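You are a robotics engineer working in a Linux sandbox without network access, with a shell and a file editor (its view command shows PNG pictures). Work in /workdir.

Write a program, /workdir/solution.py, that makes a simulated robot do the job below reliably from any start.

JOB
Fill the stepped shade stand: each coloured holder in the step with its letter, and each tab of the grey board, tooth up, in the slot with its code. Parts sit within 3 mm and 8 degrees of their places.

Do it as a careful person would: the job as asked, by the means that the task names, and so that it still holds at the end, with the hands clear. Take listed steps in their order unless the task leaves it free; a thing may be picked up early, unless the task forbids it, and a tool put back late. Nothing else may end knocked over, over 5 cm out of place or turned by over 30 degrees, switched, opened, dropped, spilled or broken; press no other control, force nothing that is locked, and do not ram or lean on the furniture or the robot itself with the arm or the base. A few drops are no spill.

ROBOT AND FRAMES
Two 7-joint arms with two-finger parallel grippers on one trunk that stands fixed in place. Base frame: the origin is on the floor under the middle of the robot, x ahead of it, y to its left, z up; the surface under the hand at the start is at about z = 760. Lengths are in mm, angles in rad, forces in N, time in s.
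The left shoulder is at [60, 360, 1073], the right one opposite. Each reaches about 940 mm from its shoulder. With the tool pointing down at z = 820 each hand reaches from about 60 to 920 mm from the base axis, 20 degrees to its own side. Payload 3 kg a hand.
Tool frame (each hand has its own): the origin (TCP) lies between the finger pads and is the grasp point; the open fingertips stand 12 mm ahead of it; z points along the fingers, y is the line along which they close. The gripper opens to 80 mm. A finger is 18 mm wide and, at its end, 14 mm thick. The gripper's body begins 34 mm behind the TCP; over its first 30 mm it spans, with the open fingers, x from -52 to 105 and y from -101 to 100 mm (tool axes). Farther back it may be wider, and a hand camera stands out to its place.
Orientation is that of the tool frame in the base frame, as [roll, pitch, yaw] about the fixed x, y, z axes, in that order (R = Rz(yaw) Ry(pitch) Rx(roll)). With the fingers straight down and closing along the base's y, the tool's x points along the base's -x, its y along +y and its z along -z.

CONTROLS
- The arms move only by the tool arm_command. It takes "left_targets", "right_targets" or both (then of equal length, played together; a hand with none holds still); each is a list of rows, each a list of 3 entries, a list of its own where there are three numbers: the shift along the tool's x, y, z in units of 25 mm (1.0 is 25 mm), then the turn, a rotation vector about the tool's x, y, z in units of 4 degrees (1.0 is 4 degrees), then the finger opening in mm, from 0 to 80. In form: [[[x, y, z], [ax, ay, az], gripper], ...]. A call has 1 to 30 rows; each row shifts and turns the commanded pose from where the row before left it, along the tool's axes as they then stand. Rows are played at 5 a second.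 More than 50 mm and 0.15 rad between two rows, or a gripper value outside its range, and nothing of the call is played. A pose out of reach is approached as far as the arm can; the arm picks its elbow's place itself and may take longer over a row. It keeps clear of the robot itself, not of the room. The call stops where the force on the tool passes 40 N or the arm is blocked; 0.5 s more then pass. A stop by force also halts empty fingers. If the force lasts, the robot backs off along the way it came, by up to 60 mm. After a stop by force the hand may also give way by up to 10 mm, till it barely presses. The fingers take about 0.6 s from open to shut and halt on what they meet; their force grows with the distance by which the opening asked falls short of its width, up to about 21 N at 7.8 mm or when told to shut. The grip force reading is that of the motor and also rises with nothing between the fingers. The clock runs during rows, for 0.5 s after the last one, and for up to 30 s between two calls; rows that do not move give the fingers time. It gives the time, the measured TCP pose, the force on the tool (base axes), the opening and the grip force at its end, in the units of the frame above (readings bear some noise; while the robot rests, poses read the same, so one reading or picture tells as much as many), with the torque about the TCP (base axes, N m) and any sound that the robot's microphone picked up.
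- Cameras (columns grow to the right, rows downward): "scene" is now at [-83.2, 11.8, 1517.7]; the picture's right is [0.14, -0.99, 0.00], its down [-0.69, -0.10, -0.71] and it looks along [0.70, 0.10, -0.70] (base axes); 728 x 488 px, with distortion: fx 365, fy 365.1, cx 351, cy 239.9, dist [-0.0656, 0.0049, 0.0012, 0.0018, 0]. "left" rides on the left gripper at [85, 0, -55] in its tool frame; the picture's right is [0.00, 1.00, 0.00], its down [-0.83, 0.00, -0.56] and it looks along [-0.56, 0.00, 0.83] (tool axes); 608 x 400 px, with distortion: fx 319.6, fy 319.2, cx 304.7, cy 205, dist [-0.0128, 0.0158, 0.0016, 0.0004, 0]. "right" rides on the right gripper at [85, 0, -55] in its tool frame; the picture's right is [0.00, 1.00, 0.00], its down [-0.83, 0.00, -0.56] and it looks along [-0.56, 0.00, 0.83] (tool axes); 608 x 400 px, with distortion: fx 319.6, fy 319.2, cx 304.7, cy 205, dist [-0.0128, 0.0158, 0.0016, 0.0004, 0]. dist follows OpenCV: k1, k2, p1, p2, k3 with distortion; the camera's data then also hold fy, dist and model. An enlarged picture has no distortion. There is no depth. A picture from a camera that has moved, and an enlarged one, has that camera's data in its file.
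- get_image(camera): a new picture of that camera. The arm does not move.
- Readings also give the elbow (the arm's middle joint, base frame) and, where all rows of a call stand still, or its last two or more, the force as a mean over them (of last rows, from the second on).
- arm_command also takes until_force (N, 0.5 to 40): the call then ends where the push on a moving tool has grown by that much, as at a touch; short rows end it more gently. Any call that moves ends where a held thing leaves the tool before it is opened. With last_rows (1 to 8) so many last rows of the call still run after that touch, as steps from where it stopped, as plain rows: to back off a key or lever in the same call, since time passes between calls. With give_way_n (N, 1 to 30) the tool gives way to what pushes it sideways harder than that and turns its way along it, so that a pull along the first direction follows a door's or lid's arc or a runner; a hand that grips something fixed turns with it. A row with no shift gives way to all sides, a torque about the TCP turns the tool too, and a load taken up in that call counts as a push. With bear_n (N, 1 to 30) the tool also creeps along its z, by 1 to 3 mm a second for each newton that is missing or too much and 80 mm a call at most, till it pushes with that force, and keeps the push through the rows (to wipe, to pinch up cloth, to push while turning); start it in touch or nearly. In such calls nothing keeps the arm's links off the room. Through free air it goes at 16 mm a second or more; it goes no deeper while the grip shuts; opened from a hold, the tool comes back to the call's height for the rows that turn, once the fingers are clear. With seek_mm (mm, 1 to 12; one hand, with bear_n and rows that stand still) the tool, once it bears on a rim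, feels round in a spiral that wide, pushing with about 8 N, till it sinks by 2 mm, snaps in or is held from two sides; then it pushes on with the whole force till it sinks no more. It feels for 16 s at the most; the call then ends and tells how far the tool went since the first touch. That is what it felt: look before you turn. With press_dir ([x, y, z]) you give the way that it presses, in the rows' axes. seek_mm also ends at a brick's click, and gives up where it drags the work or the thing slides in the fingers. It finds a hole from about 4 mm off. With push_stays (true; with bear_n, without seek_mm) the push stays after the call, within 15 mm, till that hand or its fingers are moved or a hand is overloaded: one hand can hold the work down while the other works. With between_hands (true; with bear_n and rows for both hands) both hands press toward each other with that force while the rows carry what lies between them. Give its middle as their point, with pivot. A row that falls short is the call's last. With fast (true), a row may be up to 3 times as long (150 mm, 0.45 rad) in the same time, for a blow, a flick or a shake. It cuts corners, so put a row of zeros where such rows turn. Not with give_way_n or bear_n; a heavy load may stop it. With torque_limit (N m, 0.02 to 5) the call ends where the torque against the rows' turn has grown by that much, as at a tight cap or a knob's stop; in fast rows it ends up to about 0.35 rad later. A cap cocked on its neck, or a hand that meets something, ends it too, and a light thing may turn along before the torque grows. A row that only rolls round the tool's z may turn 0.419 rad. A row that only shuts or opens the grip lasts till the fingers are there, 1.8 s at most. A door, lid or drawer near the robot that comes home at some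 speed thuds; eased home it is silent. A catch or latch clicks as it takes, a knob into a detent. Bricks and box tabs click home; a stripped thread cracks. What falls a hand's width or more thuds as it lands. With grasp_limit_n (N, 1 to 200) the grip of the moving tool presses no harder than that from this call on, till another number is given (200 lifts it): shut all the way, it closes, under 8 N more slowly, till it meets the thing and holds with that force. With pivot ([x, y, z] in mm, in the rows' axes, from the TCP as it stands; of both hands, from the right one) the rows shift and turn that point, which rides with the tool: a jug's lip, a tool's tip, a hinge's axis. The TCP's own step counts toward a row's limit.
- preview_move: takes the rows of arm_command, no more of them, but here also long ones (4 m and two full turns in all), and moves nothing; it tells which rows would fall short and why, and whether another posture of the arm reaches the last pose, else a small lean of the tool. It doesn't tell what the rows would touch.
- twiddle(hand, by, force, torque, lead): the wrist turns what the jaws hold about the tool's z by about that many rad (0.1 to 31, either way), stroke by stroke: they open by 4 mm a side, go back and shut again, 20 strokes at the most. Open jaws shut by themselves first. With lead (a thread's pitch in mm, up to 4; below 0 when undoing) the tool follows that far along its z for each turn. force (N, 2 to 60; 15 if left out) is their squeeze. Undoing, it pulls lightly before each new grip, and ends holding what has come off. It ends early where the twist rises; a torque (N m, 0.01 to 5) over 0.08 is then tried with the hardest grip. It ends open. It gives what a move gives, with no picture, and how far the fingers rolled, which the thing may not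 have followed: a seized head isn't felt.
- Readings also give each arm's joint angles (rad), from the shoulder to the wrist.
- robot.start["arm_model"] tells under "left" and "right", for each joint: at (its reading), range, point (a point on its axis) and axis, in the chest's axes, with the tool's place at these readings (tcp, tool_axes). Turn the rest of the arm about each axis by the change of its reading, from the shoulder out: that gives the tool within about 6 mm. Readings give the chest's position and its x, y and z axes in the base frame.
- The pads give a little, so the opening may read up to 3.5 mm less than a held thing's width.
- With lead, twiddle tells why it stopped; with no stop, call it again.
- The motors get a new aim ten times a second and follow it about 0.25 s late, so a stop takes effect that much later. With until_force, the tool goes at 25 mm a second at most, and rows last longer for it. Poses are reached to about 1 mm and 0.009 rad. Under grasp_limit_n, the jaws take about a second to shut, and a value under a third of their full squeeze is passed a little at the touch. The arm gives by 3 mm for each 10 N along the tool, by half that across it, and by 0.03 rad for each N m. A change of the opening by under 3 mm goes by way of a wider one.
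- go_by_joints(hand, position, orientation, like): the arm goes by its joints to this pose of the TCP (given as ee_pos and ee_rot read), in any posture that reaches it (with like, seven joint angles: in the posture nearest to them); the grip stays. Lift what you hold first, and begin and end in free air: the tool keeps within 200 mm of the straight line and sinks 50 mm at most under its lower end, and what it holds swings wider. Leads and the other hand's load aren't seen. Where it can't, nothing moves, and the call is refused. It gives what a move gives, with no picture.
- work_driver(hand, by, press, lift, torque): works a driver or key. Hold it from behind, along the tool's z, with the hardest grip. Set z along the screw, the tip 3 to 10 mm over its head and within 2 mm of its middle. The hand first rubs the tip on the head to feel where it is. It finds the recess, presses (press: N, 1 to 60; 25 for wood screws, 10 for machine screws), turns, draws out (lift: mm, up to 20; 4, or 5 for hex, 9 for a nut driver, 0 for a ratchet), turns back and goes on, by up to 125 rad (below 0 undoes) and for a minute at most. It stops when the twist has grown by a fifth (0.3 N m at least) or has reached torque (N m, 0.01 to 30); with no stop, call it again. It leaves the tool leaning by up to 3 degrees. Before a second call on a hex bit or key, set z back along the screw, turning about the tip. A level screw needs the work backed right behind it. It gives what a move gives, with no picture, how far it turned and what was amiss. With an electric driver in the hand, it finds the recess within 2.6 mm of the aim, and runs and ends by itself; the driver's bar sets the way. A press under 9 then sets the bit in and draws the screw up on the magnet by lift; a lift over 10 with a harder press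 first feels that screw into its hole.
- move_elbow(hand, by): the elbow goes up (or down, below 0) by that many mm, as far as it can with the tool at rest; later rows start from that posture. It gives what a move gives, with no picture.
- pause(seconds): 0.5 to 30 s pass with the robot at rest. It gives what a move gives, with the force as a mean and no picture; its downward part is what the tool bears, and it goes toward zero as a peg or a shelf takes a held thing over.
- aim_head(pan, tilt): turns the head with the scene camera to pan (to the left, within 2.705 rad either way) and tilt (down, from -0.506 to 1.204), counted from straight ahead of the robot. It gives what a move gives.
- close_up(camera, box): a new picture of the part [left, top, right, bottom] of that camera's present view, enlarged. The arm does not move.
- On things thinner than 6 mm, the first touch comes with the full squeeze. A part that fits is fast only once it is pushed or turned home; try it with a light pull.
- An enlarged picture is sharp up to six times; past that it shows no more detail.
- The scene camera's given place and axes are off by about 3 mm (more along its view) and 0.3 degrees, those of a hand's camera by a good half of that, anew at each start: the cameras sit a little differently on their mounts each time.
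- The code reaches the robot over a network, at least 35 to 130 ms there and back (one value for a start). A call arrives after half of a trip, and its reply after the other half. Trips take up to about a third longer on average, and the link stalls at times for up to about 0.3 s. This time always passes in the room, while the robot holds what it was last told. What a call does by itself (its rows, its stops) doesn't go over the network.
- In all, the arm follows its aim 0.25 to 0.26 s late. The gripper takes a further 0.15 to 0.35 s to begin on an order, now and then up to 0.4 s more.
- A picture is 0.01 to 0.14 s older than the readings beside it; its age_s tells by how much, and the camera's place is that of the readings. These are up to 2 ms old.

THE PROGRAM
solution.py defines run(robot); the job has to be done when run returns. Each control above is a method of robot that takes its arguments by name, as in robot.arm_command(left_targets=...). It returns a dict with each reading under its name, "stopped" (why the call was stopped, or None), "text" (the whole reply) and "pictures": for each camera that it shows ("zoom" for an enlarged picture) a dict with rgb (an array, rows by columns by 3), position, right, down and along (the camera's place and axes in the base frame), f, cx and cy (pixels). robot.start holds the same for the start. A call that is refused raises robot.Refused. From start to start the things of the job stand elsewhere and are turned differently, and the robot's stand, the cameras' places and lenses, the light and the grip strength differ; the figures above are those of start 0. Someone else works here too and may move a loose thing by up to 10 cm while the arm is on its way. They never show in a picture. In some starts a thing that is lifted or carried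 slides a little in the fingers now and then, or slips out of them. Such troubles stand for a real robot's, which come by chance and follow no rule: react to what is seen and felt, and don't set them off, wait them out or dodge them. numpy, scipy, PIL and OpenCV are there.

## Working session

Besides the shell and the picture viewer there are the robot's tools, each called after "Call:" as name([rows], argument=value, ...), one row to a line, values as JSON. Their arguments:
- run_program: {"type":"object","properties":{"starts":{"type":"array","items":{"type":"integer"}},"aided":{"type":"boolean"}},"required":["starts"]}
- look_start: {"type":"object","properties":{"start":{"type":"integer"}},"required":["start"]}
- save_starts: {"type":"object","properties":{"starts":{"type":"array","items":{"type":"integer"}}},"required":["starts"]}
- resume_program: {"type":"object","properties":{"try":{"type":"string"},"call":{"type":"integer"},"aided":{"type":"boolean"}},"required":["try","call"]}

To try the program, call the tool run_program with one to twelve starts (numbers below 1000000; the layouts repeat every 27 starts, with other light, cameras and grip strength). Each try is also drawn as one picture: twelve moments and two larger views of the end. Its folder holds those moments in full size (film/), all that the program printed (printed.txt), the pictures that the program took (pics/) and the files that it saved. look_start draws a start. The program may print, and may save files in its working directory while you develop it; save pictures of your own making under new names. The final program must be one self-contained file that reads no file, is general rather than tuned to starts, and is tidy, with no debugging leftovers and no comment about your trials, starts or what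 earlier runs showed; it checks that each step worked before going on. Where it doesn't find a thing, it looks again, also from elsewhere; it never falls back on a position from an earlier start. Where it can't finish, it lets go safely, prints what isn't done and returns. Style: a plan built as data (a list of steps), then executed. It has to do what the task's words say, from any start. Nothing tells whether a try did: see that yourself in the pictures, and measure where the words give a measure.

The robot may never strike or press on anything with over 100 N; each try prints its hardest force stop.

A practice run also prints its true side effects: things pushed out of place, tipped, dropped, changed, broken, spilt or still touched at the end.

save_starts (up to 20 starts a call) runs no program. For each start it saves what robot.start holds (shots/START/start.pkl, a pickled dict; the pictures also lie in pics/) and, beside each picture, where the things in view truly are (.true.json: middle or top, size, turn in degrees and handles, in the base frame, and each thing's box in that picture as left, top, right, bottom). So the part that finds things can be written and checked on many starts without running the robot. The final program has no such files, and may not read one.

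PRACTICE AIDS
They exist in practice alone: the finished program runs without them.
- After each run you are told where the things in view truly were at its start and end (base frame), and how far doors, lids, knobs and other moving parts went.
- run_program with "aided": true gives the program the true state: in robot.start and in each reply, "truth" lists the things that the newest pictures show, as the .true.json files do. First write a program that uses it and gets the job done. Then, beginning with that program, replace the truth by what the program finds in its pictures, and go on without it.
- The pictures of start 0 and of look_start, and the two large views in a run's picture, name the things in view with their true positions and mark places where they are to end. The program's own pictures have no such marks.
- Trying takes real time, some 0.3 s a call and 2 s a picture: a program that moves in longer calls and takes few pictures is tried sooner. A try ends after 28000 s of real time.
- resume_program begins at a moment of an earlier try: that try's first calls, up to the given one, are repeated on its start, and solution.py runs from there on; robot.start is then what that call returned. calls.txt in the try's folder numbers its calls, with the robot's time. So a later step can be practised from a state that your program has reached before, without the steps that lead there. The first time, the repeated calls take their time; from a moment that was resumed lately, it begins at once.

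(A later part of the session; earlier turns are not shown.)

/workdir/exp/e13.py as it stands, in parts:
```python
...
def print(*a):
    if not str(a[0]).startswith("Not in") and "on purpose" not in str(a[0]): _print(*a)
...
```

Call:
run_program(starts=[70001,70002,70003,70004,70005,70006,70007,70008,70009,70010,70011,70012])

```text
start 70001: the program ran to its end; ended at 624 s after 369 calls; force stops 0; side effects: none; picture: runs/044_start70001/film.png
truly, at the start (base frame, mm): sample tab middle [748.0, 252.0, 794.0], turned -90.0 degrees; sample tab middle [800.0, 286.0, 794.0], turned -90.0 degrees; sample tab middle [748.0, 2.0, 794.0], turned -90.0 degrees; sample tab middle [800.0, -32.0, 794.0], turned -90.0 degrees; tab holder middle [687.0, -40.0, 778.0], turned -109.0 degrees; sample tab middle [748.0, -66.0, 794.0], turned -90.0 degrees; sample tab middle [800.0, 218.0, 794.0], turned -90.0 degrees; sample tab middle [800.0, -66.0, 794.0], turned -90.0 degrees; sample tab middle [748.0, 286.0, 794.0], turned -90.0 degrees; tab holder middle [661.0, 313.0, 778.0], turned 104.0 degrees; sample tab middle [800.0, 2.0, 794.0], turned -90.0 degrees; sample tab middle [748.0, -32.0, 794.0], turned -90.0 degrees; sample tab middle [748.0, 218.0, 794.0], turned -90.0 degrees; sample tab middle [800.0, 252.0, 794.0], turned -90.0 degrees; tab holder middle [769.0, -151.0, 772.0], turned 10.0 degrees; lamp head middle [823.0, 540.0, 1257.0], turned to -0.0 degrees (shut 0.0, open 35.0)
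truly, at the end (base frame, mm): sample tab middle [739.0, 147.0, 814.0], turned -90.0 degrees; sample tab middle [739.0, 122.0, 814.0], turned -90.0 degrees; sample tab middle [740.0, 97.0, 814.0], turned -91.0 degrees; sample tab middle [739.0, 72.0, 814.0], turned -90.0 degrees; tab holder middle [734.0, 110.0, 788.0], turned -90.0 degrees; sample tab middle [778.0, 147.0, 825.0], turned -90.0 degrees; sample tab middle [778.0, 122.0, 825.0], turned -90.0 degrees; sample tab middle [778.0, 97.0, 825.0], turned -90.0 degrees; sample tab middle [778.0, 72.0, 825.0], turned -90.0 degrees; tab holder middle [772.0, 110.0, 799.0], turned -90.0 degrees; sample tab middle [816.0, 147.0, 836.0], turned -90.0 degrees; sample tab middle [816.0, 122.0, 836.0], turned -90.0 degrees; sample tab middle [816.0, 98.0, 836.0], turned -90.0 degrees; sample tab middle [816.0, 72.0, 836.0], turned -89.0 degrees; tab holder middle [810.0, 110.0, 810.0], turned -90.0 degrees
truly, parts that move: lamp head turns from 0 (shut) to 35 (open) degrees: -0 at the start, -0 to -0 on the way, -0 at the end; powder jar lid turns from 0 (shut) to 170 (open) degrees: 128 at the start, 128 to 128 on the way, 128 at the end; tweezers slide lock slides from 0 (shut) to 80 (open) mm: 0 at the start, 0 to 0 on the way, 0 at the end
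All holders and tabs are in their places.

start 70002: the program ran to its end; ended at 627 s after 359 calls; force stops 0; side effects: none; picture: runs/044_start70002/film.png
truly, at the start (base frame, mm): sample tab middle [698.0, 202.0, 794.0], turned -90.0 degrees; sample tab middle [750.0, 236.0, 794.0], turned -90.0 degrees; sample tab middle [698.0, -48.0, 794.0], turned -90.0 degrees; sample tab middle [750.0, -82.0, 794.0], turned -90.0 degrees; tab holder middle [607.0, 70.0, 778.0], turned -45.0 degrees; sample tab middle [698.0, -116.0, 794.0], turned -90.0 degrees; sample tab middle [750.0, 168.0, 794.0], turned -90.0 degrees; sample tab middle [750.0, -116.0, 794.0], turned -90.0 degrees; sample tab middle [698.0, 236.0, 794.0], turned -90.0 degrees; tab holder middle [594.0, 254.0, 778.0], turned -116.0 degrees; sample tab middle [750.0, -48.0, 794.0], turned -90.0 degrees; sample tab middle [698.0, -82.0, 794.0], turned -90.0 degrees; sample tab middle [698.0, 168.0, 794.0], turned -90.0 degrees; sample tab middle [750.0, 202.0, 794.0], turned -90.0 degrees; tab holder middle [847.0, -322.0, 772.0], turned -56.0 degrees; pink flask lid middle [738.0, -293.0, 975.0], turned -90.0 degrees
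truly, at the end (base frame, mm): sample tab middle [690.0, 97.0, 814.0], turned -90.0 degrees; sample tab middle [690.0, 72.0, 814.0], turned -91.0 degrees; sample tab middle [690.0, 47.0, 814.0], turned -90.0 degrees; sample tab middle [690.0, 22.0, 814.0], turned -90.0 degrees; tab holder middle [684.0, 60.0, 788.0], turned -90.0 degrees; sample tab middle [728.0, 97.0, 825.0], turned -90.0 degrees; sample tab middle [728.0, 72.0, 825.0], turned -90.0 degrees; sample tab middle [729.0, 47.0, 825.0], turned -90.0 degrees; sample tab middle [728.0, 22.0, 825.0], turned -90.0 degrees; tab holder middle [722.0, 60.0, 799.0], turned -90.0 degrees; sample tab middle [767.0, 97.0, 836.0], turned -90.0 degrees; sample tab middle [766.0, 72.0, 836.0], turned -90.0 degrees; sample tab middle [766.0, 47.0, 836.0], turned -90.0 degrees; sample tab middle [766.0, 22.0, 836.0], turned -90.0 degrees; tab holder middle [760.0, 60.0, 810.0], turned -90.0 degrees; pink flask lid middle [738.0, -293.0, 975.0], turned -90.0 degrees
truly, parts that move: lamp head turns from 0 (shut) to 35 (open) degrees: -0 at the start, -0 to -0 on the way, -0 at the end; lamp button slides from 0 (shut) to 3 (open) mm: -0 at the start, -0 to -0 on the way, -0 at the end; powder jar lid turns from 0 (shut) to 170 (open) degrees: 128 at the start, 128 to 128 on the way, 128 at the end; tweezers slide lock slides from 0 (shut) to 80 (open) mm: 0 at the start, 0 to 0 on the way, 0 at the end
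All holders and tabs are in their places.

start 70003: the program ran to its end; ended at 627 s after 387 calls; force stops 0; side effects: none; picture: runs/044_start70003/film.png
truly, at the start (base frame, mm): sample tab middle [648.0, 102.0, 794.0], turned -90.0 degrees; sample tab middle [700.0, 136.0, 794.0], turned -90.0 degrees; sample tab middle [648.0, -148.0, 794.0], turned -90.0 degrees; sample tab middle [700.0, -182.0, 794.0], turned -90.0 degrees; tab holder middle [507.0, -221.0, 772.0], turned 99.0 degrees; sample tab middle [648.0, -216.0, 794.0], turned -90.0 degrees; sample tab middle [700.0, 68.0, 794.0], turned -90.0 degrees; sample tab middle [700.0, -216.0, 794.0], turned -90.0 degrees; sample tab middle [648.0, 136.0, 794.0], turned -90.0 degrees; tab holder middle [564.0, 130.0, 778.0], turned 165.0 degrees; sample tab middle [700.0, -148.0, 794.0], turned -90.0 degrees; sample tab middle [648.0, -182.0, 794.0], turned -90.0 degrees; sample tab middle [648.0, 68.0, 794.0], turned -90.0 degrees; sample tab middle [700.0, 102.0, 794.0], turned -90.0 degrees; tab holder middle [553.0, -65.0, 778.0], turned -153.0 degrees; lamp head middle [723.0, 390.0, 1257.0], turned to -0.0 degrees (shut 0.0, open 35.0)
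truly, at the end (base frame, mm): sample tab middle [639.0, -3.0, 814.0], turned -90.0 degrees; sample tab middle [639.0, -28.0, 814.0], turned -90.0 degrees; sample tab middle [639.0, -53.0, 814.0], turned -90.0 degrees; sample tab middle [640.0, -78.0, 814.0], turned -90.0 degrees; tab holder middle [633.0, -41.0, 788.0], turned -90.0 degrees; sample tab middle [678.0, -3.0, 825.0], turned -90.0 degrees; sample tab middle [678.0, -28.0, 825.0], turned -90.0 degrees; sample tab middle [678.0, -53.0, 825.0], turned -90.0 degrees; sample tab middle [678.0, -78.0, 825.0], turned -90.0 degrees; tab holder middle [672.0, -41.0, 799.0], turned -90.0 degrees; sample tab middle [716.0, -3.0, 836.0], turned -90.0 degrees; sample tab middle [715.0, -28.0, 836.0], turned -90.0 degrees; sample tab middle [716.0, -53.0, 836.0], turned -90.0 degrees; sample tab middle [716.0, -78.0, 836.0], turned -90.0 degrees; tab holder middle [710.0, -40.0, 810.0], turned -90.0 degrees; pink flask lid middle [688.0, -393.0, 975.0], turned -90.0 degrees
truly, parts that move: lamp head turns from 0 (shut) to 35 (open) degrees: -0 at the start, -0 to -0 on the way, -0 at the end; powder jar lid turns from 0 (shut) to 170 (open) degrees: 128 at the start, 128 to 128 on the way, 128 at the end; tweezers slide lock slides from 0 (shut) to 80 (open) mm: 0 at the start, 0 to 0 on the way, 0 at the end
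All holders and tabs are in their places.

start 70004: the program ran to its end; ended at 789 s after 467 calls; force stops 0; side effects: none; picture: runs/044_start70004/film.png
truly, at the start (base frame, mm): sample tab middle [748.0, 52.0, 794.0], turned -90.0 degrees; sample tab middle [800.0, 86.0, 794.0], turned -90.0 degrees; sample tab middle [748.0, -198.0, 794.0], turned -90.0 degrees; sample tab middle [800.0, -232.0, 794.0], turned -90.0 degrees; tab holder middle [699.0, -243.0, 778.0], turned -98.0 degrees; sample tab middle [748.0, -266.0, 794.0], turned -90.0 degrees; sample tab middle [800.0, 18.0, 794.0], turned -90.0 degrees; sample tab middle [800.0, -266.0, 794.0], turned -90.0 degrees; sample tab middle [748.0, 86.0, 794.0], turned -90.0 degrees; tab holder middle [793.0, 181.0, 772.0], turned 133.0 degrees; sample tab middle [800.0, -198.0, 794.0], turned -90.0 degrees; sample tab middle [748.0, -232.0, 794.0], turned -90.0 degrees; sample tab middle [748.0, 18.0, 794.0], turned -90.0 degrees; sample tab middle [800.0, 52.0, 794.0], turned -90.0 degrees; tab holder middle [671.0, -71.0, 778.0], turned 103.0 degrees; lamp head middle [823.0, 340.0, 1257.0], turned to -0.0 degrees (shut 0.0, open 35.0)
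truly, at the end (base frame, mm): sample tab middle [740.0, -52.0, 814.0], turned -90.0 degrees; sample tab middle [740.0, -77.0, 814.0], turned -90.0 degrees; sample tab middle [740.0, -102.0, 814.0], turned -90.0 degrees; sample tab middle [740.0, -127.0, 814.0], turned -90.0 degrees; tab holder middle [734.0, -90.0, 788.0], turned -90.0 degrees; sample tab middle [778.0, -52.0, 825.0], turned -90.0 degrees; sample tab middle [778.0, -77.0, 825.0], turned -90.0 degrees; sample tab middle [778.0, -102.0, 825.0], turned -90.0 degrees; sample tab middle [778.0, -127.0, 825.0], turned -90.0 degrees; tab holder middle [772.0, -90.0, 799.0], turned -90.0 degrees; sample tab middle [816.0, -53.0, 836.0], turned -90.0 degrees; sample tab middle [816.0, -78.0, 836.0], turned -90.0 degrees; sample tab middle [816.0, -103.0, 836.0], turned -90.0 degrees; sample tab middle [816.0, -128.0, 836.0], turned -90.0 degrees; tab holder middle [810.0, -90.0, 810.0], turned -90.0 degrees; pink flask lid middle [788.0, -443.0, 975.0], turned -90.0 degrees
truly, parts that move: lamp head turns from 0 (shut) to 35 (open) degrees: -0 at the start, -0 to -0 on the way, -0 at the end; lamp button slides from 0 (shut) to 3 (open) mm: -0 at the start, -0 to -0 on the way, -0 at the end; tweezers slide lock slides from 0 (shut) to 80 (open) mm: 0 at the start, 0 to 0 on the way, 0 at the end; syringe plunger slides from 0 (shut) to 45 (open) mm: -0 at the start, -0 to -0 on the way, -0 at the end; powder jar lid turns from 0 (shut) to 170 (open) degrees: 128 at the start, 128 to 128 on the way, 128 at the end
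All holders and tabs are in their places.

start 70005: the program ran to its end; ended at 602 s after 352 calls; force stops 0; side effects: none; picture: runs/044_start70005/film.png
truly, at the start (base frame, mm): sample tab middle [698.0, 202.0, 794.0], turned -90.0 degrees; sample tab middle [750.0, 236.0, 794.0], turned -90.0 degrees; sample tab middle [698.0, -48.0, 794.0], turned -90.0 degrees; sample tab middle [750.0, -82.0, 794.0], turned -90.0 degrees; tab holder middle [646.0, -264.0, 772.0], turned -126.0 degrees; sample tab middle [698.0, -116.0, 794.0], turned -90.0 degrees; sample tab middle [750.0, 168.0, 794.0], turned -90.0 degrees; sample tab middle [750.0, -116.0, 794.0], turned -90.0 degrees; sample tab middle [698.0, 236.0, 794.0], turned -90.0 degrees; tab holder middle [740.0, 357.0, 772.0], turned 147.0 degrees; sample tab middle [750.0, -48.0, 794.0], turned -90.0 degrees; sample tab middle [698.0, -82.0, 794.0], turned -90.0 degrees; sample tab middle [698.0, 168.0, 794.0], turned -90.0 degrees; sample tab middle [750.0, 202.0, 794.0], turned -90.0 degrees; tab holder middle [651.0, 239.0, 778.0], turned 103.0 degrees; pink flask lid middle [738.0, -293.0, 975.0], turned -90.0 degrees
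truly, at the end (base frame, mm): sample tab middle [690.0, 97.0, 814.0], turned -90.0 degrees; sample tab middle [691.0, 72.0, 814.0], turned -90.0 degrees; sample tab middle [689.0, 47.0, 814.0], turned -90.0 degrees; sample tab middle [691.0, 22.0, 814.0], turned -90.0 degrees; tab holder middle [684.0, 60.0, 788.0], turned -90.0 degrees; sample tab middle [728.0, 98.0, 825.0], turned -90.0 degrees; sample tab middle [728.0, 73.0, 825.0], turned -90.0 degrees; sample tab middle [728.0, 48.0, 825.0], turned -90.0 degrees; sample tab middle [728.0, 23.0, 825.0], turned -90.0 degrees; tab holder middle [722.0, 60.0, 799.0], turned -90.0 degrees; sample tab middle [766.0, 97.0, 836.0], turned -90.0 degrees; sample tab middle [766.0, 72.0, 836.0], turned -90.0 degrees; sample tab middle [766.0, 47.0, 836.0], turned -90.0 degrees; sample tab middle [766.0, 22.0, 836.0], turned -90.0 degrees; tab holder middle [760.0, 60.0, 810.0], turned -90.0 degrees; pink flask lid middle [738.0, -293.0, 975.0], turned -90.0 degrees
truly, parts that move: lamp head turns from 0 (shut) to 35 (open) degrees: -0 at the start, -0 to -0 on the way, -0 at the end; lamp button slides from 0 (shut) to 3 (open) mm: -0 at the start, -0 to -0 on the way, -0 at the end; powder jar lid turns from 0 (shut) to 170 (open) degrees: 128 at the start, 128 to 128 on the way, 128 at the end; tweezers slide lock slides from 0 (shut) to 80 (open) mm: 0 at the start, 0 to 0 on the way, 0 at the end
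All holders and tabs are in their places.

start 70006: the program ran to its end; ended at 593 s after 363 calls; force stops 0; side effects: none; picture: runs/044_start70006/film.png
truly, at the start (base frame, mm): sample tab middle [698.0, 152.0, 794.0], turned -90.0 degrees; sample tab middle [750.0, 186.0, 794.0], turned -90.0 degrees; sample tab middle [698.0, -98.0, 794.0], turned -90.0 degrees; sample tab middle [750.0, -132.0, 794.0], turned -90.0 degrees; tab holder middle [582.0, -141.0, 777.0], turned -108.0 degrees; sample tab middle [698.0, -166.0, 794.0], turned -90.0 degrees; sample tab middle [750.0, 118.0, 794.0], turned -90.0 degrees; sample tab middle [750.0, -166.0, 794.0], turned -90.0 degrees; sample tab middle [698.0, 186.0, 794.0], turned -90.0 degrees; tab holder middle [650.0, 224.0, 777.0], turned 106.0 degrees; sample tab middle [750.0, -98.0, 794.0], turned -90.0 degrees; sample tab middle [698.0, -132.0, 794.0], turned -90.0 degrees; sample tab middle [698.0, 118.0, 794.0], turned -90.0 degrees; sample tab middle [750.0, 152.0, 794.0], turned -90.0 degrees; tab holder middle [615.0, 10.0, 778.0], turned -90.0 degrees; pink flask lid middle [738.0, -343.0, 975.0], turned -90.0 degrees
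truly, at the end (base frame, mm): sample tab middle [690.0, 47.0, 814.0], turned -90.0 degrees; sample tab middle [690.0, 22.0, 814.0], turned -89.0 degrees; sample tab middle [690.0, -3.0, 814.0], turned -90.0 degrees; sample tab middle [690.0, -27.0, 814.0], turned -90.0 degrees; tab holder middle [684.0, 10.0, 788.0], turned -90.0 degrees; sample tab middle [728.0, 48.0, 825.0], turned -90.0 degrees; sample tab middle [728.0, 23.0, 825.0], turned -90.0 degrees; sample tab middle [728.0, -2.0, 825.0], turned -90.0 degrees; sample tab middle [728.0, -27.0, 825.0], turned -90.0 degrees; tab holder middle [722.0, 10.0, 799.0], turned -90.0 degrees; sample tab middle [766.0, 47.0, 836.0], turned -90.0 degrees; sample tab middle [766.0, 22.0, 836.0], turned -90.0 degrees; sample tab middle [766.0, -3.0, 836.0], turned -90.0 degrees; sample tab middle [766.0, -28.0, 836.0], turned -89.0 degrees; tab holder middle [760.0, 10.0, 810.0], turned -90.0 degrees; pink flask lid middle [738.0, -343.0, 975.0], turned -90.0 degrees
truly, parts that move: lamp head turns from 0 (shut) to 35 (open) degrees: -0 at the start, -0 to -0 on the way, -0 at the end; lamp button slides from 0 (shut) to 3 (open) mm: -0 at the start, -0 to -0 on the way, -0 at the end; powder jar lid turns from 0 (shut) to 170 (open) degrees: 128 at the start, 128 to 128 on the way, 128 at the end; tweezers slide lock slides from 0 (shut) to 80 (open) mm: 0 at the start, 0 to 0 on the way, 0 at the end
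All holders and tabs are in their places.

start 70007: the program ran to its end; ended at 667 s after 378 calls; force stops 0; side effects: none; picture: runs/044_start70007/film.png
truly, at the start (base frame, mm): sample tab middle [748.0, 202.0, 794.0], turned -90.0 degrees; sample tab middle [800.0, 236.0, 794.0], turned -90.0 degrees; sample tab middle [748.0, -48.0, 794.0], turned -90.0 degrees; sample tab middle [800.0, -82.0, 794.0], turned -90.0 degrees; tab holder middle [666.0, 219.0, 778.0], turned 132.0 degrees; sample tab middle [748.0, -116.0, 794.0], turned -90.0 degrees; sample tab middle [800.0, 168.0, 794.0], turned -90.0 degrees; sample tab middle [800.0, -116.0, 794.0], turned -90.0 degrees; sample tab middle [748.0, 236.0, 794.0], turned -90.0 degrees; tab holder middle [733.0, 323.0, 772.0], turned -2.0 degrees; sample tab middle [800.0, -48.0, 794.0], turned -90.0 degrees; sample tab middle [748.0, -82.0, 794.0], turned -90.0 degrees; sample tab middle [748.0, 168.0, 794.0], turned -90.0 degrees; sample tab middle [800.0, 202.0, 794.0], turned -90.0 degrees; tab holder middle [705.0, -194.0, 772.0], turned -154.0 degrees; pink flask lid middle [788.0, -293.0, 975.0], turned -90.0 degrees
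truly, at the end (base frame, mm): sample tab middle [740.0, 97.0, 814.0], turned -90.0 degrees; sample tab middle [740.0, 72.0, 814.0], turned -90.0 degrees; sample tab middle [741.0, 47.0, 814.0], turned -90.0 degrees; sample tab middle [740.0, 22.0, 814.0], turned -90.0 degrees; tab holder middle [734.0, 60.0, 788.0], turned -90.0 degrees; sample tab middle [778.0, 98.0, 825.0], turned -91.0 degrees; sample tab middle [778.0, 73.0, 825.0], turned -90.0 degrees; sample tab middle [778.0, 48.0, 825.0], turned -90.0 degrees; sample tab middle [778.0, 23.0, 825.0], turned -89.0 degrees; tab holder middle [772.0, 60.0, 799.0], turned -90.0 degrees; sample tab middle [816.0, 98.0, 836.0], turned -90.0 degrees; sample tab middle [816.0, 73.0, 836.0], turned -90.0 degrees; sample tab middle [816.0, 48.0, 836.0], turned -90.0 degrees; sample tab middle [817.0, 23.0, 836.0], turned -90.0 degrees; tab holder middle [810.0, 60.0, 810.0], turned -90.0 degrees; pink flask lid middle [788.0, -293.0, 975.0], turned -90.0 degrees
truly, parts that move: lamp head turns from 0 (shut) to 35 (open) degrees: -0 at the start, -0 to -0 on the way, -0 at the end; lamp button slides from 0 (shut) to 3 (open) mm: -0 at the start, -0 to -0 on the way, -0 at the end; powder jar lid turns from 0 (shut) to 170 (open) degrees: 128 at the start, 128 to 128 on the way, 128 at the end; tweezers slide lock slides from 0 (shut) to 80 (open) mm: 0 at the start, 0 to 0 on the way, 0 at the end
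All holders and tabs are in their places.

start 70008: the program ran to its end; ended at 580 s after 354 calls; force stops 0; side effects: none; picture: runs/044_start70008/film.png
truly, at the start (base frame, mm): sample tab middle [748.0, 252.0, 794.0], turned -90.0 degrees; sample tab middle [800.0, 286.0, 794.0], turned -90.0 degrees; sample tab middle [748.0, 2.0, 794.0], turned -90.0 degrees; sample tab middle [800.0, -32.0, 794.0], turned -90.0 degrees; tab holder middle [673.0, -120.0, 776.0], turned 120.0 degrees; sample tab middle [748.0, -66.0, 794.0], turned -90.0 degrees; sample tab middle [800.0, 218.0, 794.0], turned -90.0 degrees; sample tab middle [800.0, -66.0, 794.0], turned -90.0 degrees; sample tab middle [748.0, 286.0, 794.0], turned -90.0 degrees; tab holder middle [645.0, 291.0, 778.0], turned -121.0 degrees; sample tab middle [800.0, 2.0, 794.0], turned -90.0 degrees; sample tab middle [748.0, -32.0, 794.0], turned -90.0 degrees; sample tab middle [748.0, 218.0, 794.0], turned -90.0 degrees; sample tab middle [800.0, 252.0, 794.0], turned -90.0 degrees; tab holder middle [641.0, 116.0, 778.0], turned -56.0 degrees; pink flask lid middle [788.0, -243.0, 975.0], turned -90.0 degrees
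truly, at the end (base frame, mm): sample tab middle [740.0, 147.0, 814.0], turned -90.0 degrees; sample tab middle [740.0, 122.0, 814.0], turned -90.0 degrees; sample tab middle [740.0, 97.0, 814.0], turned -90.0 degrees; sample tab middle [740.0, 72.0, 814.0], turned -90.0 degrees; tab holder middle [734.0, 110.0, 788.0], turned -90.0 degrees; sample tab middle [778.0, 147.0, 825.0], turned -90.0 degrees; sample tab middle [778.0, 123.0, 825.0], turned -90.0 degrees; sample tab middle [778.0, 97.0, 825.0], turned -90.0 degrees; sample tab middle [778.0, 73.0, 825.0], turned -89.0 degrees; tab holder middle [772.0, 110.0, 799.0], turned -90.0 degrees; sample tab middle [816.0, 147.0, 836.0], turned -90.0 degrees; sample tab middle [816.0, 122.0, 836.0], turned -90.0 degrees; sample tab middle [816.0, 97.0, 836.0], turned -90.0 degrees; sample tab middle [816.0, 72.0, 836.0], turned -90.0 degrees; tab holder middle [810.0, 110.0, 810.0], turned -90.0 degrees
truly, parts that move: lamp head turns from 0 (shut) to 35 (open) degrees: -0 at the start, -0 to -0 on the way, -0 at the end; lamp button slides from 0 (shut) to 3 (open) mm: -0 at the start, -0 to -0 on the way, -0 at the end; powder jar lid turns from 0 (shut) to 170 (open) degrees: 128 at the start, 128 to 128 on the way, 128 at the end; tweezers slide lock slides from 0 (shut) to 80 (open) mm: 0 at the start, 0 to 0 on the way, 0 at the end
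All holders and tabs are in their places.

start 70009: the program ran to its end; ended at 589 s after 357 calls; force stops 0; side effects: none; picture: runs/044_start70009/film.png
truly, at the start (base frame, mm): sample tab middle [648.0, 152.0, 794.0], turned -90.0 degrees; sample tab middle [700.0, 186.0, 794.0], turned -90.0 degrees; sample tab middle [648.0, -98.0, 794.0], turned -90.0 degrees; sample tab middle [700.0, -132.0, 794.0], turned -90.0 degrees; tab holder middle [580.0, -290.0, 772.0], turned -167.0 degrees; sample tab middle [648.0, -166.0, 794.0], turned -90.0 degrees; sample tab middle [700.0, 118.0, 794.0], turned -90.0 degrees; sample tab middle [700.0, -166.0, 794.0], turned -90.0 degrees; sample tab middle [648.0, 186.0, 794.0], turned -90.0 degrees; tab holder middle [599.0, 145.0, 778.0], turned 116.0 degrees; sample tab middle [700.0, -98.0, 794.0], turned -90.0 degrees; sample tab middle [648.0, -132.0, 794.0], turned -90.0 degrees; sample tab middle [648.0, 118.0, 794.0], turned -90.0 degrees; sample tab middle [700.0, 152.0, 794.0], turned -90.0 degrees; tab holder middle [585.0, -3.0, 778.0], turned 95.0 degrees; pink flask lid middle [688.0, -343.0, 975.0], turned -90.0 degrees
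truly, at the end (base frame, mm): sample tab middle [640.0, 48.0, 814.0], turned -90.0 degrees; sample tab middle [641.0, 23.0, 814.0], turned -90.0 degrees; sample tab middle [640.0, -3.0, 814.0], turned -89.0 degrees; sample tab middle [641.0, -27.0, 814.0], turned -90.0 degrees; tab holder middle [634.0, 10.0, 788.0], turned -90.0 degrees; sample tab middle [679.0, 48.0, 825.0], turned -90.0 degrees; sample tab middle [677.0, 22.0, 825.0], turned -90.0 degrees; sample tab middle [678.0, -2.0, 825.0], turned -90.0 degrees; sample tab middle [678.0, -27.0, 825.0], turned -90.0 degrees; tab holder middle [672.0, 10.0, 799.0], turned -90.0 degrees; sample tab middle [716.0, 47.0, 836.0], turned -89.0 degrees; sample tab middle [716.0, 22.0, 836.0], turned -90.0 degrees; sample tab middle [716.0, -2.0, 836.0], turned -90.0 degrees; sample tab middle [716.0, -27.0, 836.0], turned -90.0 degrees; tab holder middle [710.0, 10.0, 810.0], turned -90.0 degrees; pink flask lid middle [688.0, -343.0, 975.0], turned -90.0 degrees
truly, parts that move: lamp head turns from 0 (shut) to 35 (open) degrees: -0 at the start, -0 to -0 on the way, -0 at the end; lamp button slides from 0 (shut) to 3 (open) mm: -0 at the start, -0 to -0 on the way, -0 at the end; powder jar lid turns from 0 (shut) to 170 (open) degrees: 128 at the start, 128 to 128 on the way, 128 at the end; tweezers slide lock slides from 0 (shut) to 80 (open) mm: 0 at the start, 0 to 0 on the way, 0 at the end
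All holders and tabs are in their places.

start 70010: the program ran to its end; ended at 687 s after 381 calls; force stops 0; side effects: none; picture: runs/044_start70010/film.png
truly, at the start (base frame, mm): sample tab middle [698.0, 152.0, 794.0], turned -90.0 degrees; sample tab middle [750.0, 186.0, 794.0], turned -90.0 degrees; sample tab middle [698.0, -98.0, 794.0], turned -90.0 degrees; sample tab middle [750.0, -132.0, 794.0], turned -90.0 degrees; tab holder middle [722.0, -253.0, 772.0], turned 163.0 degrees; sample tab middle [698.0, -166.0, 794.0], turned -90.0 degrees; sample tab middle [750.0, 118.0, 794.0], turned -90.0 degrees; sample tab middle [750.0, -166.0, 794.0], turned -90.0 degrees; sample tab middle [698.0, 186.0, 794.0], turned -90.0 degrees; tab holder middle [769.0, 308.0, 772.0], turned 94.0 degrees; sample tab middle [750.0, -98.0, 794.0], turned -90.0 degrees; sample tab middle [698.0, -132.0, 794.0], turned -90.0 degrees; sample tab middle [698.0, 118.0, 794.0], turned -90.0 degrees; sample tab middle [750.0, 152.0, 794.0], turned -90.0 degrees; tab holder middle [615.0, 10.0, 778.0], turned -90.0 degrees; pink flask lid middle [738.0, -343.0, 975.0], turned -90.0 degrees
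truly, at the end (base frame, mm): sample tab middle [689.0, 47.0, 814.0], turned -90.0 degrees; sample tab middle [689.0, 22.0, 814.0], turned -90.0 degrees; sample tab middle [690.0, -3.0, 814.0], turned -90.0 degrees; sample tab middle [690.0, -28.0, 814.0], turned -90.0 degrees; tab holder middle [684.0, 10.0, 788.0], turned -90.0 degrees; sample tab middle [728.0, 48.0, 825.0], turned -90.0 degrees; sample tab middle [728.0, 23.0, 825.0], turned -90.0 degrees; sample tab middle [728.0, -2.0, 825.0], turned -90.0 degrees; sample tab middle [728.0, -27.0, 825.0], turned -90.0 degrees; tab holder middle [722.0, 10.0, 799.0], turned -90.0 degrees; sample tab middle [766.0, 47.0, 836.0], turned -90.0 degrees; sample tab middle [766.0, 22.0, 836.0], turned -90.0 degrees; sample tab middle [766.0, -3.0, 836.0], turned -90.0 degrees; sample tab middle [766.0, -28.0, 836.0], turned -90.0 degrees; tab holder middle [760.0, 10.0, 810.0], turned -90.0 degrees; pink flask lid middle [738.0, -343.0, 975.0], turned -90.0 degrees
truly, parts that move: lamp head turns from 0 (shut) to 35 (open) degrees: -0 at the start, -0 to -0 on the way, -0 at the end; lamp button slides from 0 (shut) to 3 (open) mm: -0 at the start, -0 to -0 on the way, -0 at the end; powder jar lid turns from 0 (shut) to 170 (open) degrees: 128 at the start, 128 to 128 on the way, 128 at the end; tweezers slide lock slides from 0 (shut) to 80 (open) mm: 0 at the start, 0 to 0 on the way, 0 at the end
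All holders and tabs are in their places.

start 70011: the program ran to its end; ended at 568 s after 343 calls; force stops 0; side effects: none; picture: runs/044_start70011/film.png
truly, at the start (base frame, mm): sample tab middle [648.0, 252.0, 794.0], turned -90.0 degrees; sample tab middle [700.0, 286.0, 794.0], turned -90.0 degrees; sample tab middle [648.0, 2.0, 794.0], turned -90.0 degrees; sample tab middle [700.0, -32.0, 794.0], turned -90.0 degrees; tab holder middle [636.0, -125.0, 772.0], turned -14.0 degrees; sample tab middle [648.0, -66.0, 794.0], turned -90.0 degrees; sample tab middle [700.0, 218.0, 794.0], turned -90.0 degrees; sample tab middle [700.0, -66.0, 794.0], turned -90.0 degrees; sample tab middle [648.0, 286.0, 794.0], turned -90.0 degrees; tab holder middle [560.0, 320.0, 777.0], turned 135.0 degrees; sample tab middle [700.0, 2.0, 794.0], turned -90.0 degrees; sample tab middle [648.0, -32.0, 794.0], turned -90.0 degrees; sample tab middle [648.0, 218.0, 794.0], turned -90.0 degrees; sample tab middle [700.0, 252.0, 794.0], turned -90.0 degrees; tab holder middle [565.0, 110.0, 778.0], turned -90.0 degrees; pink flask lid middle [688.0, -243.0, 975.0], turned -90.0 degrees
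truly, at the end (base frame, mm): sample tab middle [639.0, 147.0, 814.0], turned -90.0 degrees; sample tab middle [640.0, 122.0, 814.0], turned -90.0 degrees; sample tab middle [640.0, 97.0, 814.0], turned -90.0 degrees; sample tab middle [639.0, 72.0, 814.0], turned -90.0 degrees; tab holder middle [634.0, 110.0, 788.0], turned -90.0 degrees; sample tab middle [678.0, 147.0, 825.0], turned -90.0 degrees; sample tab middle [678.0, 122.0, 825.0], turned -90.0 degrees; sample tab middle [678.0, 97.0, 825.0], turned -90.0 degrees; sample tab middle [678.0, 72.0, 825.0], turned -90.0 degrees; tab holder middle [672.0, 110.0, 799.0], turned -90.0 degrees; sample tab middle [716.0, 148.0, 836.0], turned -90.0 degrees; sample tab middle [716.0, 123.0, 836.0], turned -90.0 degrees; sample tab middle [716.0, 98.0, 836.0], turned -90.0 degrees; sample tab middle [716.0, 73.0, 836.0], turned -90.0 degrees; tab holder middle [710.0, 110.0, 810.0], turned -90.0 degrees; pink flask lid middle [688.0, -243.0, 975.0], turned -90.0 degrees
truly, parts that move: lamp head turns from 0 (shut) to 35 (open) degrees: -0 at the start, -0 to -0 on the way, -0 at the end; lamp button slides from 0 (shut) to 3 (open) mm: -0 at the start, -0 to -0 on the way, -0 at the end; powder jar lid turns from 0 (shut) to 170 (open) degrees: 128 at the start, 128 to 128 on the way, 128 at the end; tweezers slide lock slides from 0 (shut) to 80 (open) mm: 0 at the start, 0 to 0 on the way, 0 at the end
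All holders and tabs are in their places.

start 70012: the program ran to its end; ended at 645 s after 379 calls; force stops 0; side effects: none; picture: runs/044_start70012/film.png
truly, at the start (base frame, mm): sample tab middle [648.0, 102.0, 794.0], turned -90.0 degrees; sample tab middle [700.0, 136.0, 794.0], turned -90.0 degrees; sample tab middle [648.0, -148.0, 794.0], turned -90.0 degrees; sample tab middle [700.0, -182.0, 794.0], turned -90.0 degrees; tab holder middle [584.0, -252.0, 777.0], turned -96.0 degrees; sample tab middle [648.0, -216.0, 794.0], turned -90.0 degrees; sample tab middle [700.0, 68.0, 794.0], turned -90.0 degrees; sample tab middle [700.0, -216.0, 794.0], turned -90.0 degrees; sample tab middle [648.0, 136.0, 794.0], turned -90.0 degrees; tab holder middle [506.0, 76.0, 772.0], turned -77.0 degrees; sample tab middle [700.0, -148.0, 794.0], turned -90.0 degrees; sample tab middle [648.0, -182.0, 794.0], turned -90.0 degrees; sample tab middle [648.0, 68.0, 794.0], turned -90.0 degrees; sample tab middle [700.0, 102.0, 794.0], turned -90.0 degrees; tab holder middle [575.0, -84.0, 778.0], turned -84.0 degrees; pink flask lid middle [688.0, -393.0, 975.0], turned -90.0 degrees
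truly, at the end (base frame, mm): sample tab middle [640.0, -3.0, 814.0], turned -90.0 degrees; sample tab middle [641.0, -27.0, 814.0], turned -90.0 degrees; sample tab middle [640.0, -53.0, 814.0], turned -90.0 degrees; sample tab middle [641.0, -77.0, 814.0], turned -90.0 degrees; tab holder middle [634.0, -40.0, 788.0], turned -90.0 degrees; sample tab middle [678.0, -2.0, 825.0], turned -89.0 degrees; sample tab middle [678.0, -27.0, 825.0], turned -90.0 degrees; sample tab middle [678.0, -52.0, 825.0], turned -90.0 degrees; sample tab middle [678.0, -77.0, 825.0], turned -89.0 degrees; tab holder middle [672.0, -40.0, 799.0], turned -90.0 degrees; sample tab middle [716.0, -3.0, 836.0], turned -90.0 degrees; sample tab middle [716.0, -28.0, 836.0], turned -90.0 degrees; sample tab middle [716.0, -53.0, 836.0], turned -90.0 degrees; sample tab middle [716.0, -78.0, 836.0], turned -90.0 degrees; tab holder middle [710.0, -40.0, 810.0], turned -90.0 degrees; pink flask lid middle [688.0, -393.0, 975.0], turned -90.0 degrees
truly, parts that move: lamp head turns from 0 (shut) to 35 (open) degrees: -0 at the start, -0 to -0 on the way, -0 at the end; powder jar lid turns from 0 (shut) to 170 (open) degrees: 128 at the start, 128 to 128 on the way, 128 at the end; tweezers slide lock slides from 0 (shut) to 80 (open) mm: 0 at the start, 0 to 0 on the way, 0 at the end
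All holders and tabs are in their places.
```

Call:
run_program(starts=[50019,50022,70013,70014,70015])

```text
start 50019: the program ran to its end; ended at 611 s after 365 calls; force stops 0; side effects: none; picture: runs/045_start50019/film.png
truly, at the start (base frame, mm): sample tab middle [748.0, 202.0, 794.0], turned -90.0 degrees; sample tab middle [800.0, 236.0, 794.0], turned -90.0 degrees; sample tab middle [748.0, -48.0, 794.0], turned -90.0 degrees; sample tab middle [800.0, -82.0, 794.0], turned -90.0 degrees; tab holder middle [636.0, 104.0, 777.0], turned -119.0 degrees; sample tab middle [748.0, -116.0, 794.0], turned -90.0 degrees; sample tab middle [800.0, 168.0, 794.0], turned -90.0 degrees; sample tab middle [800.0, -116.0, 794.0], turned -90.0 degrees; sample tab middle [748.0, 236.0, 794.0], turned -90.0 degrees; tab holder middle [712.0, 276.0, 777.0], turned -83.0 degrees; sample tab middle [800.0, -48.0, 794.0], turned -90.0 degrees; sample tab middle [748.0, -82.0, 794.0], turned -90.0 degrees; sample tab middle [748.0, 168.0, 794.0], turned -90.0 degrees; sample tab middle [800.0, 202.0, 794.0], turned -90.0 degrees; tab holder middle [812.0, 306.0, 772.0], turned 137.0 degrees; pink flask lid middle [788.0, -293.0, 975.0], turned -90.0 degrees
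truly, at the end (base frame, mm): sample tab middle [740.0, 97.0, 814.0], turned -90.0 degrees; sample tab middle [740.0, 72.0, 814.0], turned -90.0 degrees; sample tab middle [740.0, 47.0, 814.0], turned -90.0 degrees; sample tab middle [740.0, 22.0, 814.0], turned -90.0 degrees; tab holder middle [734.0, 60.0, 788.0], turned -90.0 degrees; sample tab middle [778.0, 97.0, 825.0], turned -90.0 degrees; sample tab middle [779.0, 72.0, 825.0], turned -90.0 degrees; sample tab middle [778.0, 47.0, 825.0], turned -90.0 degrees; sample tab middle [778.0, 22.0, 825.0], turned -90.0 degrees; tab holder middle [772.0, 60.0, 799.0], turned -90.0 degrees; sample tab middle [816.0, 98.0, 836.0], turned -90.0 degrees; sample tab middle [816.0, 72.0, 836.0], turned -90.0 degrees; sample tab middle [816.0, 48.0, 836.0], turned -90.0 degrees; sample tab middle [816.0, 23.0, 836.0], turned -90.0 degrees; tab holder middle [810.0, 60.0, 810.0], turned -90.0 degrees; pink flask lid middle [788.0, -293.0, 975.0], turned -90.0 degrees
truly, parts that move: lamp head turns from 0 (shut) to 35 (open) degrees: -0 at the start, -0 to -0 on the way, -0 at the end; lamp button slides from 0 (shut) to 3 (open) mm: -0 at the start, -0 to -0 on the way, -0 at the end; powder jar lid turns from 0 (shut) to 170 (open) degrees: 128 at the start, 128 to 128 on the way, 128 at the end; tweezers slide lock slides from 0 (shut) to 80 (open) mm: 0 at the start, 0 to 0 on the way, 0 at the end
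All holders and tabs are in their places.

start 50022: the program ran to its end; ended at 624 s after 363 calls; force stops 0; side effects: none; picture: runs/045_start50022/film.png
truly, at the start (base frame, mm): sample tab middle [698.0, 202.0, 794.0], turned -90.0 degrees; sample tab middle [750.0, 236.0, 794.0], turned -90.0 degrees; sample tab middle [698.0, -48.0, 794.0], turned -90.0 degrees; sample tab middle [750.0, -82.0, 794.0], turned -90.0 degrees; tab holder middle [607.0, 70.0, 778.0], turned -45.0 degrees; sample tab middle [698.0, -116.0, 794.0], turned -90.0 degrees; sample tab middle [750.0, 168.0, 794.0], turned -90.0 degrees; sample tab middle [750.0, -116.0, 794.0], turned -90.0 degrees; sample tab middle [698.0, 236.0, 794.0], turned -90.0 degrees; tab holder middle [594.0, 254.0, 778.0], turned -116.0 degrees; sample tab middle [750.0, -48.0, 794.0], turned -90.0 degrees; sample tab middle [698.0, -82.0, 794.0], turned -90.0 degrees; sample tab middle [698.0, 168.0, 794.0], turned -90.0 degrees; sample tab middle [750.0, 202.0, 794.0], turned -90.0 degrees; tab holder middle [847.0, -322.0, 772.0], turned -56.0 degrees; lamp head middle [773.0, 490.0, 1257.0], turned to -0.0 degrees (shut 0.0, open 35.0)
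truly, at the end (base frame, mm): sample tab middle [690.0, 98.0, 814.0], turned -90.0 degrees; sample tab middle [690.0, 73.0, 814.0], turned -90.0 degrees; sample tab middle [690.0, 48.0, 814.0], turned -90.0 degrees; sample tab middle [690.0, 23.0, 814.0], turned -90.0 degrees; tab holder middle [684.0, 60.0, 788.0], turned -90.0 degrees; sample tab middle [728.0, 98.0, 825.0], turned -91.0 degrees; sample tab middle [728.0, 72.0, 825.0], turned -90.0 degrees; sample tab middle [728.0, 48.0, 825.0], turned -90.0 degrees; sample tab middle [728.0, 23.0, 825.0], turned -90.0 degrees; tab holder middle [722.0, 60.0, 799.0], turned -90.0 degrees; sample tab middle [766.0, 97.0, 836.0], turned -90.0 degrees; sample tab middle [766.0, 72.0, 836.0], turned -90.0 degrees; sample tab middle [766.0, 47.0, 836.0], turned -90.0 degrees; sample tab middle [766.0, 22.0, 836.0], turned -90.0 degrees; tab holder middle [760.0, 60.0, 810.0], turned -90.0 degrees; pink flask lid middle [738.0, -293.0, 975.0], turned -90.0 degrees
truly, parts that move: lamp head turns from 0 (shut) to 35 (open) degrees: -0 at the start, -0 to -0 on the way, -0 at the end; powder jar lid turns from 0 (shut) to 170 (open) degrees: 128 at the start, 128 to 128 on the way, 128 at the end; tweezers slide lock slides from 0 (shut) to 80 (open) mm: 0 at the start, 0 to 0 on the way, 0 at the end
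All holders and tabs are in their places.

start 70013: the program ran to its end; ended at 661 s after 383 calls; force stops 0; side effects: none; picture: runs/045_start70013/film.png
truly, at the start (base frame, mm): sample tab middle [698.0, 152.0, 794.0], turned -90.0 degrees; sample tab middle [750.0, 186.0, 794.0], turned -90.0 degrees; sample tab middle [698.0, -98.0, 794.0], turned -90.0 degrees; sample tab middle [750.0, -132.0, 794.0], turned -90.0 degrees; tab holder middle [619.0, -159.0, 778.0], turned -105.0 degrees; sample tab middle [698.0, -166.0, 794.0], turned -90.0 degrees; sample tab middle [750.0, 118.0, 794.0], turned -90.0 degrees; sample tab middle [750.0, -166.0, 794.0], turned -90.0 degrees; sample tab middle [698.0, 186.0, 794.0], turned -90.0 degrees; tab holder middle [645.0, 235.0, 776.0], turned 74.0 degrees; sample tab middle [750.0, -98.0, 794.0], turned -90.0 degrees; sample tab middle [698.0, -132.0, 794.0], turned -90.0 degrees; sample tab middle [698.0, 118.0, 794.0], turned -90.0 degrees; sample tab middle [750.0, 152.0, 794.0], turned -90.0 degrees; tab holder middle [595.0, 44.0, 778.0], turned -94.0 degrees; pink flask lid middle [738.0, -343.0, 975.0], turned -90.0 degrees
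truly, at the end (base frame, mm): sample tab middle [690.0, 47.0, 814.0], turned -90.0 degrees; sample tab middle [690.0, 22.0, 814.0], turned -90.0 degrees; sample tab middle [690.0, -3.0, 814.0], turned -90.0 degrees; sample tab middle [690.0, -28.0, 814.0], turned -90.0 degrees; tab holder middle [684.0, 10.0, 788.0], turned -90.0 degrees; sample tab middle [727.0, 48.0, 825.0], turned -90.0 degrees; sample tab middle [728.0, 23.0, 825.0], turned -90.0 degrees; sample tab middle [728.0, -2.0, 825.0], turned -90.0 degrees; sample tab middle [728.0, -27.0, 825.0], turned -90.0 degrees; tab holder middle [722.0, 10.0, 799.0], turned -90.0 degrees; sample tab middle [766.0, 48.0, 836.0], turned -90.0 degrees; sample tab middle [766.0, 22.0, 836.0], turned -90.0 degrees; sample tab middle [766.0, -2.0, 836.0], turned -90.0 degrees; sample tab middle [766.0, -27.0, 836.0], turned -90.0 degrees; tab holder middle [760.0, 10.0, 810.0], turned -90.0 degrees; pink flask lid middle [738.0, -343.0, 975.0], turned -90.0 degrees
truly, parts that move: lamp head turns from 0 (shut) to 35 (open) degrees: -0 at the start, -0 to -0 on the way, -0 at the end; lamp button slides from 0 (shut) to 3 (open) mm: -0 at the start, -0 to -0 on the way, -0 at the end; powder jar lid turns from 0 (shut) to 170 (open) degrees: 128 at the start, 128 to 128 on the way, 128 at the end; tweezers slide lock slides from 0 (shut) to 80 (open) mm: 0 at the start, 0 to 0 on the way, 0 at the end
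tab C4: tab C4 has missed its place
All holders and tabs are in their places.

start 70014: the program ran to its end; ended at 630 s after 377 calls; force stops 0; side effects: none; picture: runs/045_start70014/film.png
truly, at the start (base frame, mm): sample tab middle [648.0, 152.0, 794.0], turned -90.0 degrees; sample tab middle [700.0, 186.0, 794.0], turned -90.0 degrees; sample tab middle [648.0, -98.0, 794.0], turned -90.0 degrees; sample tab middle [700.0, -132.0, 794.0], turned -90.0 degrees; tab holder middle [569.0, -280.0, 772.0], turned 38.0 degrees; sample tab middle [648.0, -166.0, 794.0], turned -90.0 degrees; sample tab middle [700.0, 118.0, 794.0], turned -90.0 degrees; sample tab middle [700.0, -166.0, 794.0], turned -90.0 degrees; sample tab middle [648.0, 186.0, 794.0], turned -90.0 degrees; tab holder middle [556.0, 240.0, 776.0], turned -105.0 degrees; sample tab middle [700.0, -98.0, 794.0], turned -90.0 degrees; sample tab middle [648.0, -132.0, 794.0], turned -90.0 degrees; sample tab middle [648.0, 118.0, 794.0], turned -90.0 degrees; sample tab middle [700.0, 152.0, 794.0], turned -90.0 degrees; tab holder middle [560.0, -114.0, 778.0], turned -148.0 degrees; lamp head middle [723.0, 440.0, 1257.0], turned to -0.0 degrees (shut 0.0, open 35.0)
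truly, at the end (base frame, mm): sample tab middle [640.0, 48.0, 814.0], turned -90.0 degrees; sample tab middle [640.0, 22.0, 814.0], turned -90.0 degrees; sample tab middle [640.0, -2.0, 814.0], turned -90.0 degrees; sample tab middle [640.0, -28.0, 814.0], turned -90.0 degrees; tab holder middle [634.0, 10.0, 788.0], turned -90.0 degrees; sample tab middle [677.0, 48.0, 825.0], turned -90.0 degrees; sample tab middle [678.0, 22.0, 825.0], turned -90.0 degrees; sample tab middle [678.0, -3.0, 825.0], turned -90.0 degrees; sample tab middle [678.0, -28.0, 825.0], turned -91.0 degrees; tab holder middle [672.0, 10.0, 799.0], turned -90.0 degrees; sample tab middle [715.0, 47.0, 836.0], turned -90.0 degrees; sample tab middle [715.0, 22.0, 836.0], turned -90.0 degrees; sample tab middle [715.0, -3.0, 836.0], turned -90.0 degrees; sample tab middle [717.0, -28.0, 836.0], turned -90.0 degrees; tab holder middle [710.0, 10.0, 810.0], turned -90.0 degrees; pink flask lid middle [688.0, -343.0, 975.0], turned -90.0 degrees
truly, parts that move: lamp head turns from 0 (shut) to 35 (open) degrees: -0 at the start, -0 to -0 on the way, -0 at the end; powder jar lid turns from 0 (shut) to 170 (open) degrees: 128 at the start, 128 to 128 on the way, 128 at the end; tweezers slide lock slides from 0 (shut) to 80 (open) mm: 0 at the start, 0 to 0 on the way, 0 at the end
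All holders and tabs are in their places.

start 70015: the program ran to its end; ended at 680 s after 427 calls; force stops 0; side effects: none; picture: runs/045_start70015/film.png
truly, at the start (base frame, mm): sample tab middle [698.0, 102.0, 794.0], turned -90.0 degrees; sample tab middle [750.0, 136.0, 794.0], turned -90.0 degrees; sample tab middle [698.0, -148.0, 794.0], turned -90.0 degrees; sample tab middle [750.0, -182.0, 794.0], turned -90.0 degrees; tab holder middle [653.0, -294.0, 772.0], turned -135.0 degrees; sample tab middle [698.0, -216.0, 794.0], turned -90.0 degrees; sample tab middle [750.0, 68.0, 794.0], turned -90.0 degrees; sample tab middle [750.0, -216.0, 794.0], turned -90.0 degrees; sample tab middle [698.0, 136.0, 794.0], turned -90.0 degrees; tab holder middle [630.0, 139.0, 778.0], turned -138.0 degrees; sample tab middle [750.0, -148.0, 794.0], turned -90.0 degrees; sample tab middle [698.0, -182.0, 794.0], turned -90.0 degrees; sample tab middle [698.0, 68.0, 794.0], turned -90.0 degrees; sample tab middle [750.0, 102.0, 794.0], turned -90.0 degrees; tab holder middle [615.0, -40.0, 778.0], turned -90.0 degrees; pink flask lid middle [738.0, -393.0, 975.0], turned -90.0 degrees
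truly, at the end (base frame, mm): sample tab middle [690.0, -3.0, 814.0], turned -90.0 degrees; sample tab middle [691.0, -28.0, 814.0], turned -90.0 degrees; sample tab middle [690.0, -53.0, 814.0], turned -90.0 degrees; sample tab middle [690.0, -78.0, 814.0], turned -90.0 degrees; tab holder middle [684.0, -40.0, 788.0], turned -90.0 degrees; sample tab middle [728.0, -3.0, 825.0], turned -90.0 degrees; sample tab middle [727.0, -28.0, 825.0], turned -90.0 degrees; sample tab middle [728.0, -53.0, 825.0], turned -90.0 degrees; sample tab middle [728.0, -78.0, 825.0], turned -90.0 degrees; tab holder middle [722.0, -40.0, 799.0], turned -90.0 degrees; sample tab middle [767.0, -3.0, 836.0], turned -90.0 degrees; sample tab middle [766.0, -28.0, 836.0], turned -90.0 degrees; sample tab middle [766.0, -53.0, 836.0], turned -90.0 degrees; sample tab middle [766.0, -78.0, 836.0], turned -90.0 degrees; tab holder middle [760.0, -40.0, 810.0], turned -90.0 degrees; pink flask lid middle [738.0, -393.0, 975.0], turned -90.0 degrees
truly, parts that move: lamp head turns from 0 (shut) to 35 (open) degrees: -0 at the start, -0 to -0 on the way, -0 at the end; powder jar lid turns from 0 (shut) to 170 (open) degrees: 128 at the start, 128 to 128 on the way, 128 at the end; tweezers slide lock slides from 0 (shut) to 80 (open) mm: 0 at the start, 0 to 0 on the way, 0 at the end
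All holders and tabs are in their places.
```

```bash
cd /workdir; md5sum solution.py; python3 - <<'E'
L=[l.split() for l in open('runs/045_start70013/calls.txt')]
print(' '.join(f"{l[0]}{'P' if l[3]=='close_up' else ''}:{float(l[1]):.0f}" for l in L if l[0].isdigit() and int(l[0])>285))
E
```

```text
6a1a961ade9ad942e101df3fe4a2ec31  solution.py
286:490 287:492 288:494 289P:494 290:496 291:498 292:499 293:500 294:503 295P:503 296:507 297P:507 298:509 299:511 300:512 301:513 302:516 303P:516 304:517 305:518 306:519 307:520 308:523 309:524 310:526 311:527 312:531 313P:531 314:535 315P:536 316:539 317:540 318:541 319:543 320:544 321:546 322P:546 323:547 324:550 325:551 326:553 327:557 328P:557 329:562 330:564 331:567 332P:568 333:570 334:571 335:573 336:574 337:577 338P:577 339:578 340:581 341:582 342:584 343:588 344P:589 345:590 346:594 347P:594 348:596 349:598 350:599 351:602 352P:602 353:603 354:604 355:607 356:609 357:612 358P:612 359:613 360:614 361:617 362:618 363:619 364:624 365P:624 366:630 367P:630 368:633 369P:633 370:636 371:637 372:639 373:642 374P:642 375:643 376:646 377:647 378:649 379:653 380P:653 381:655 382P:655 383:661
```

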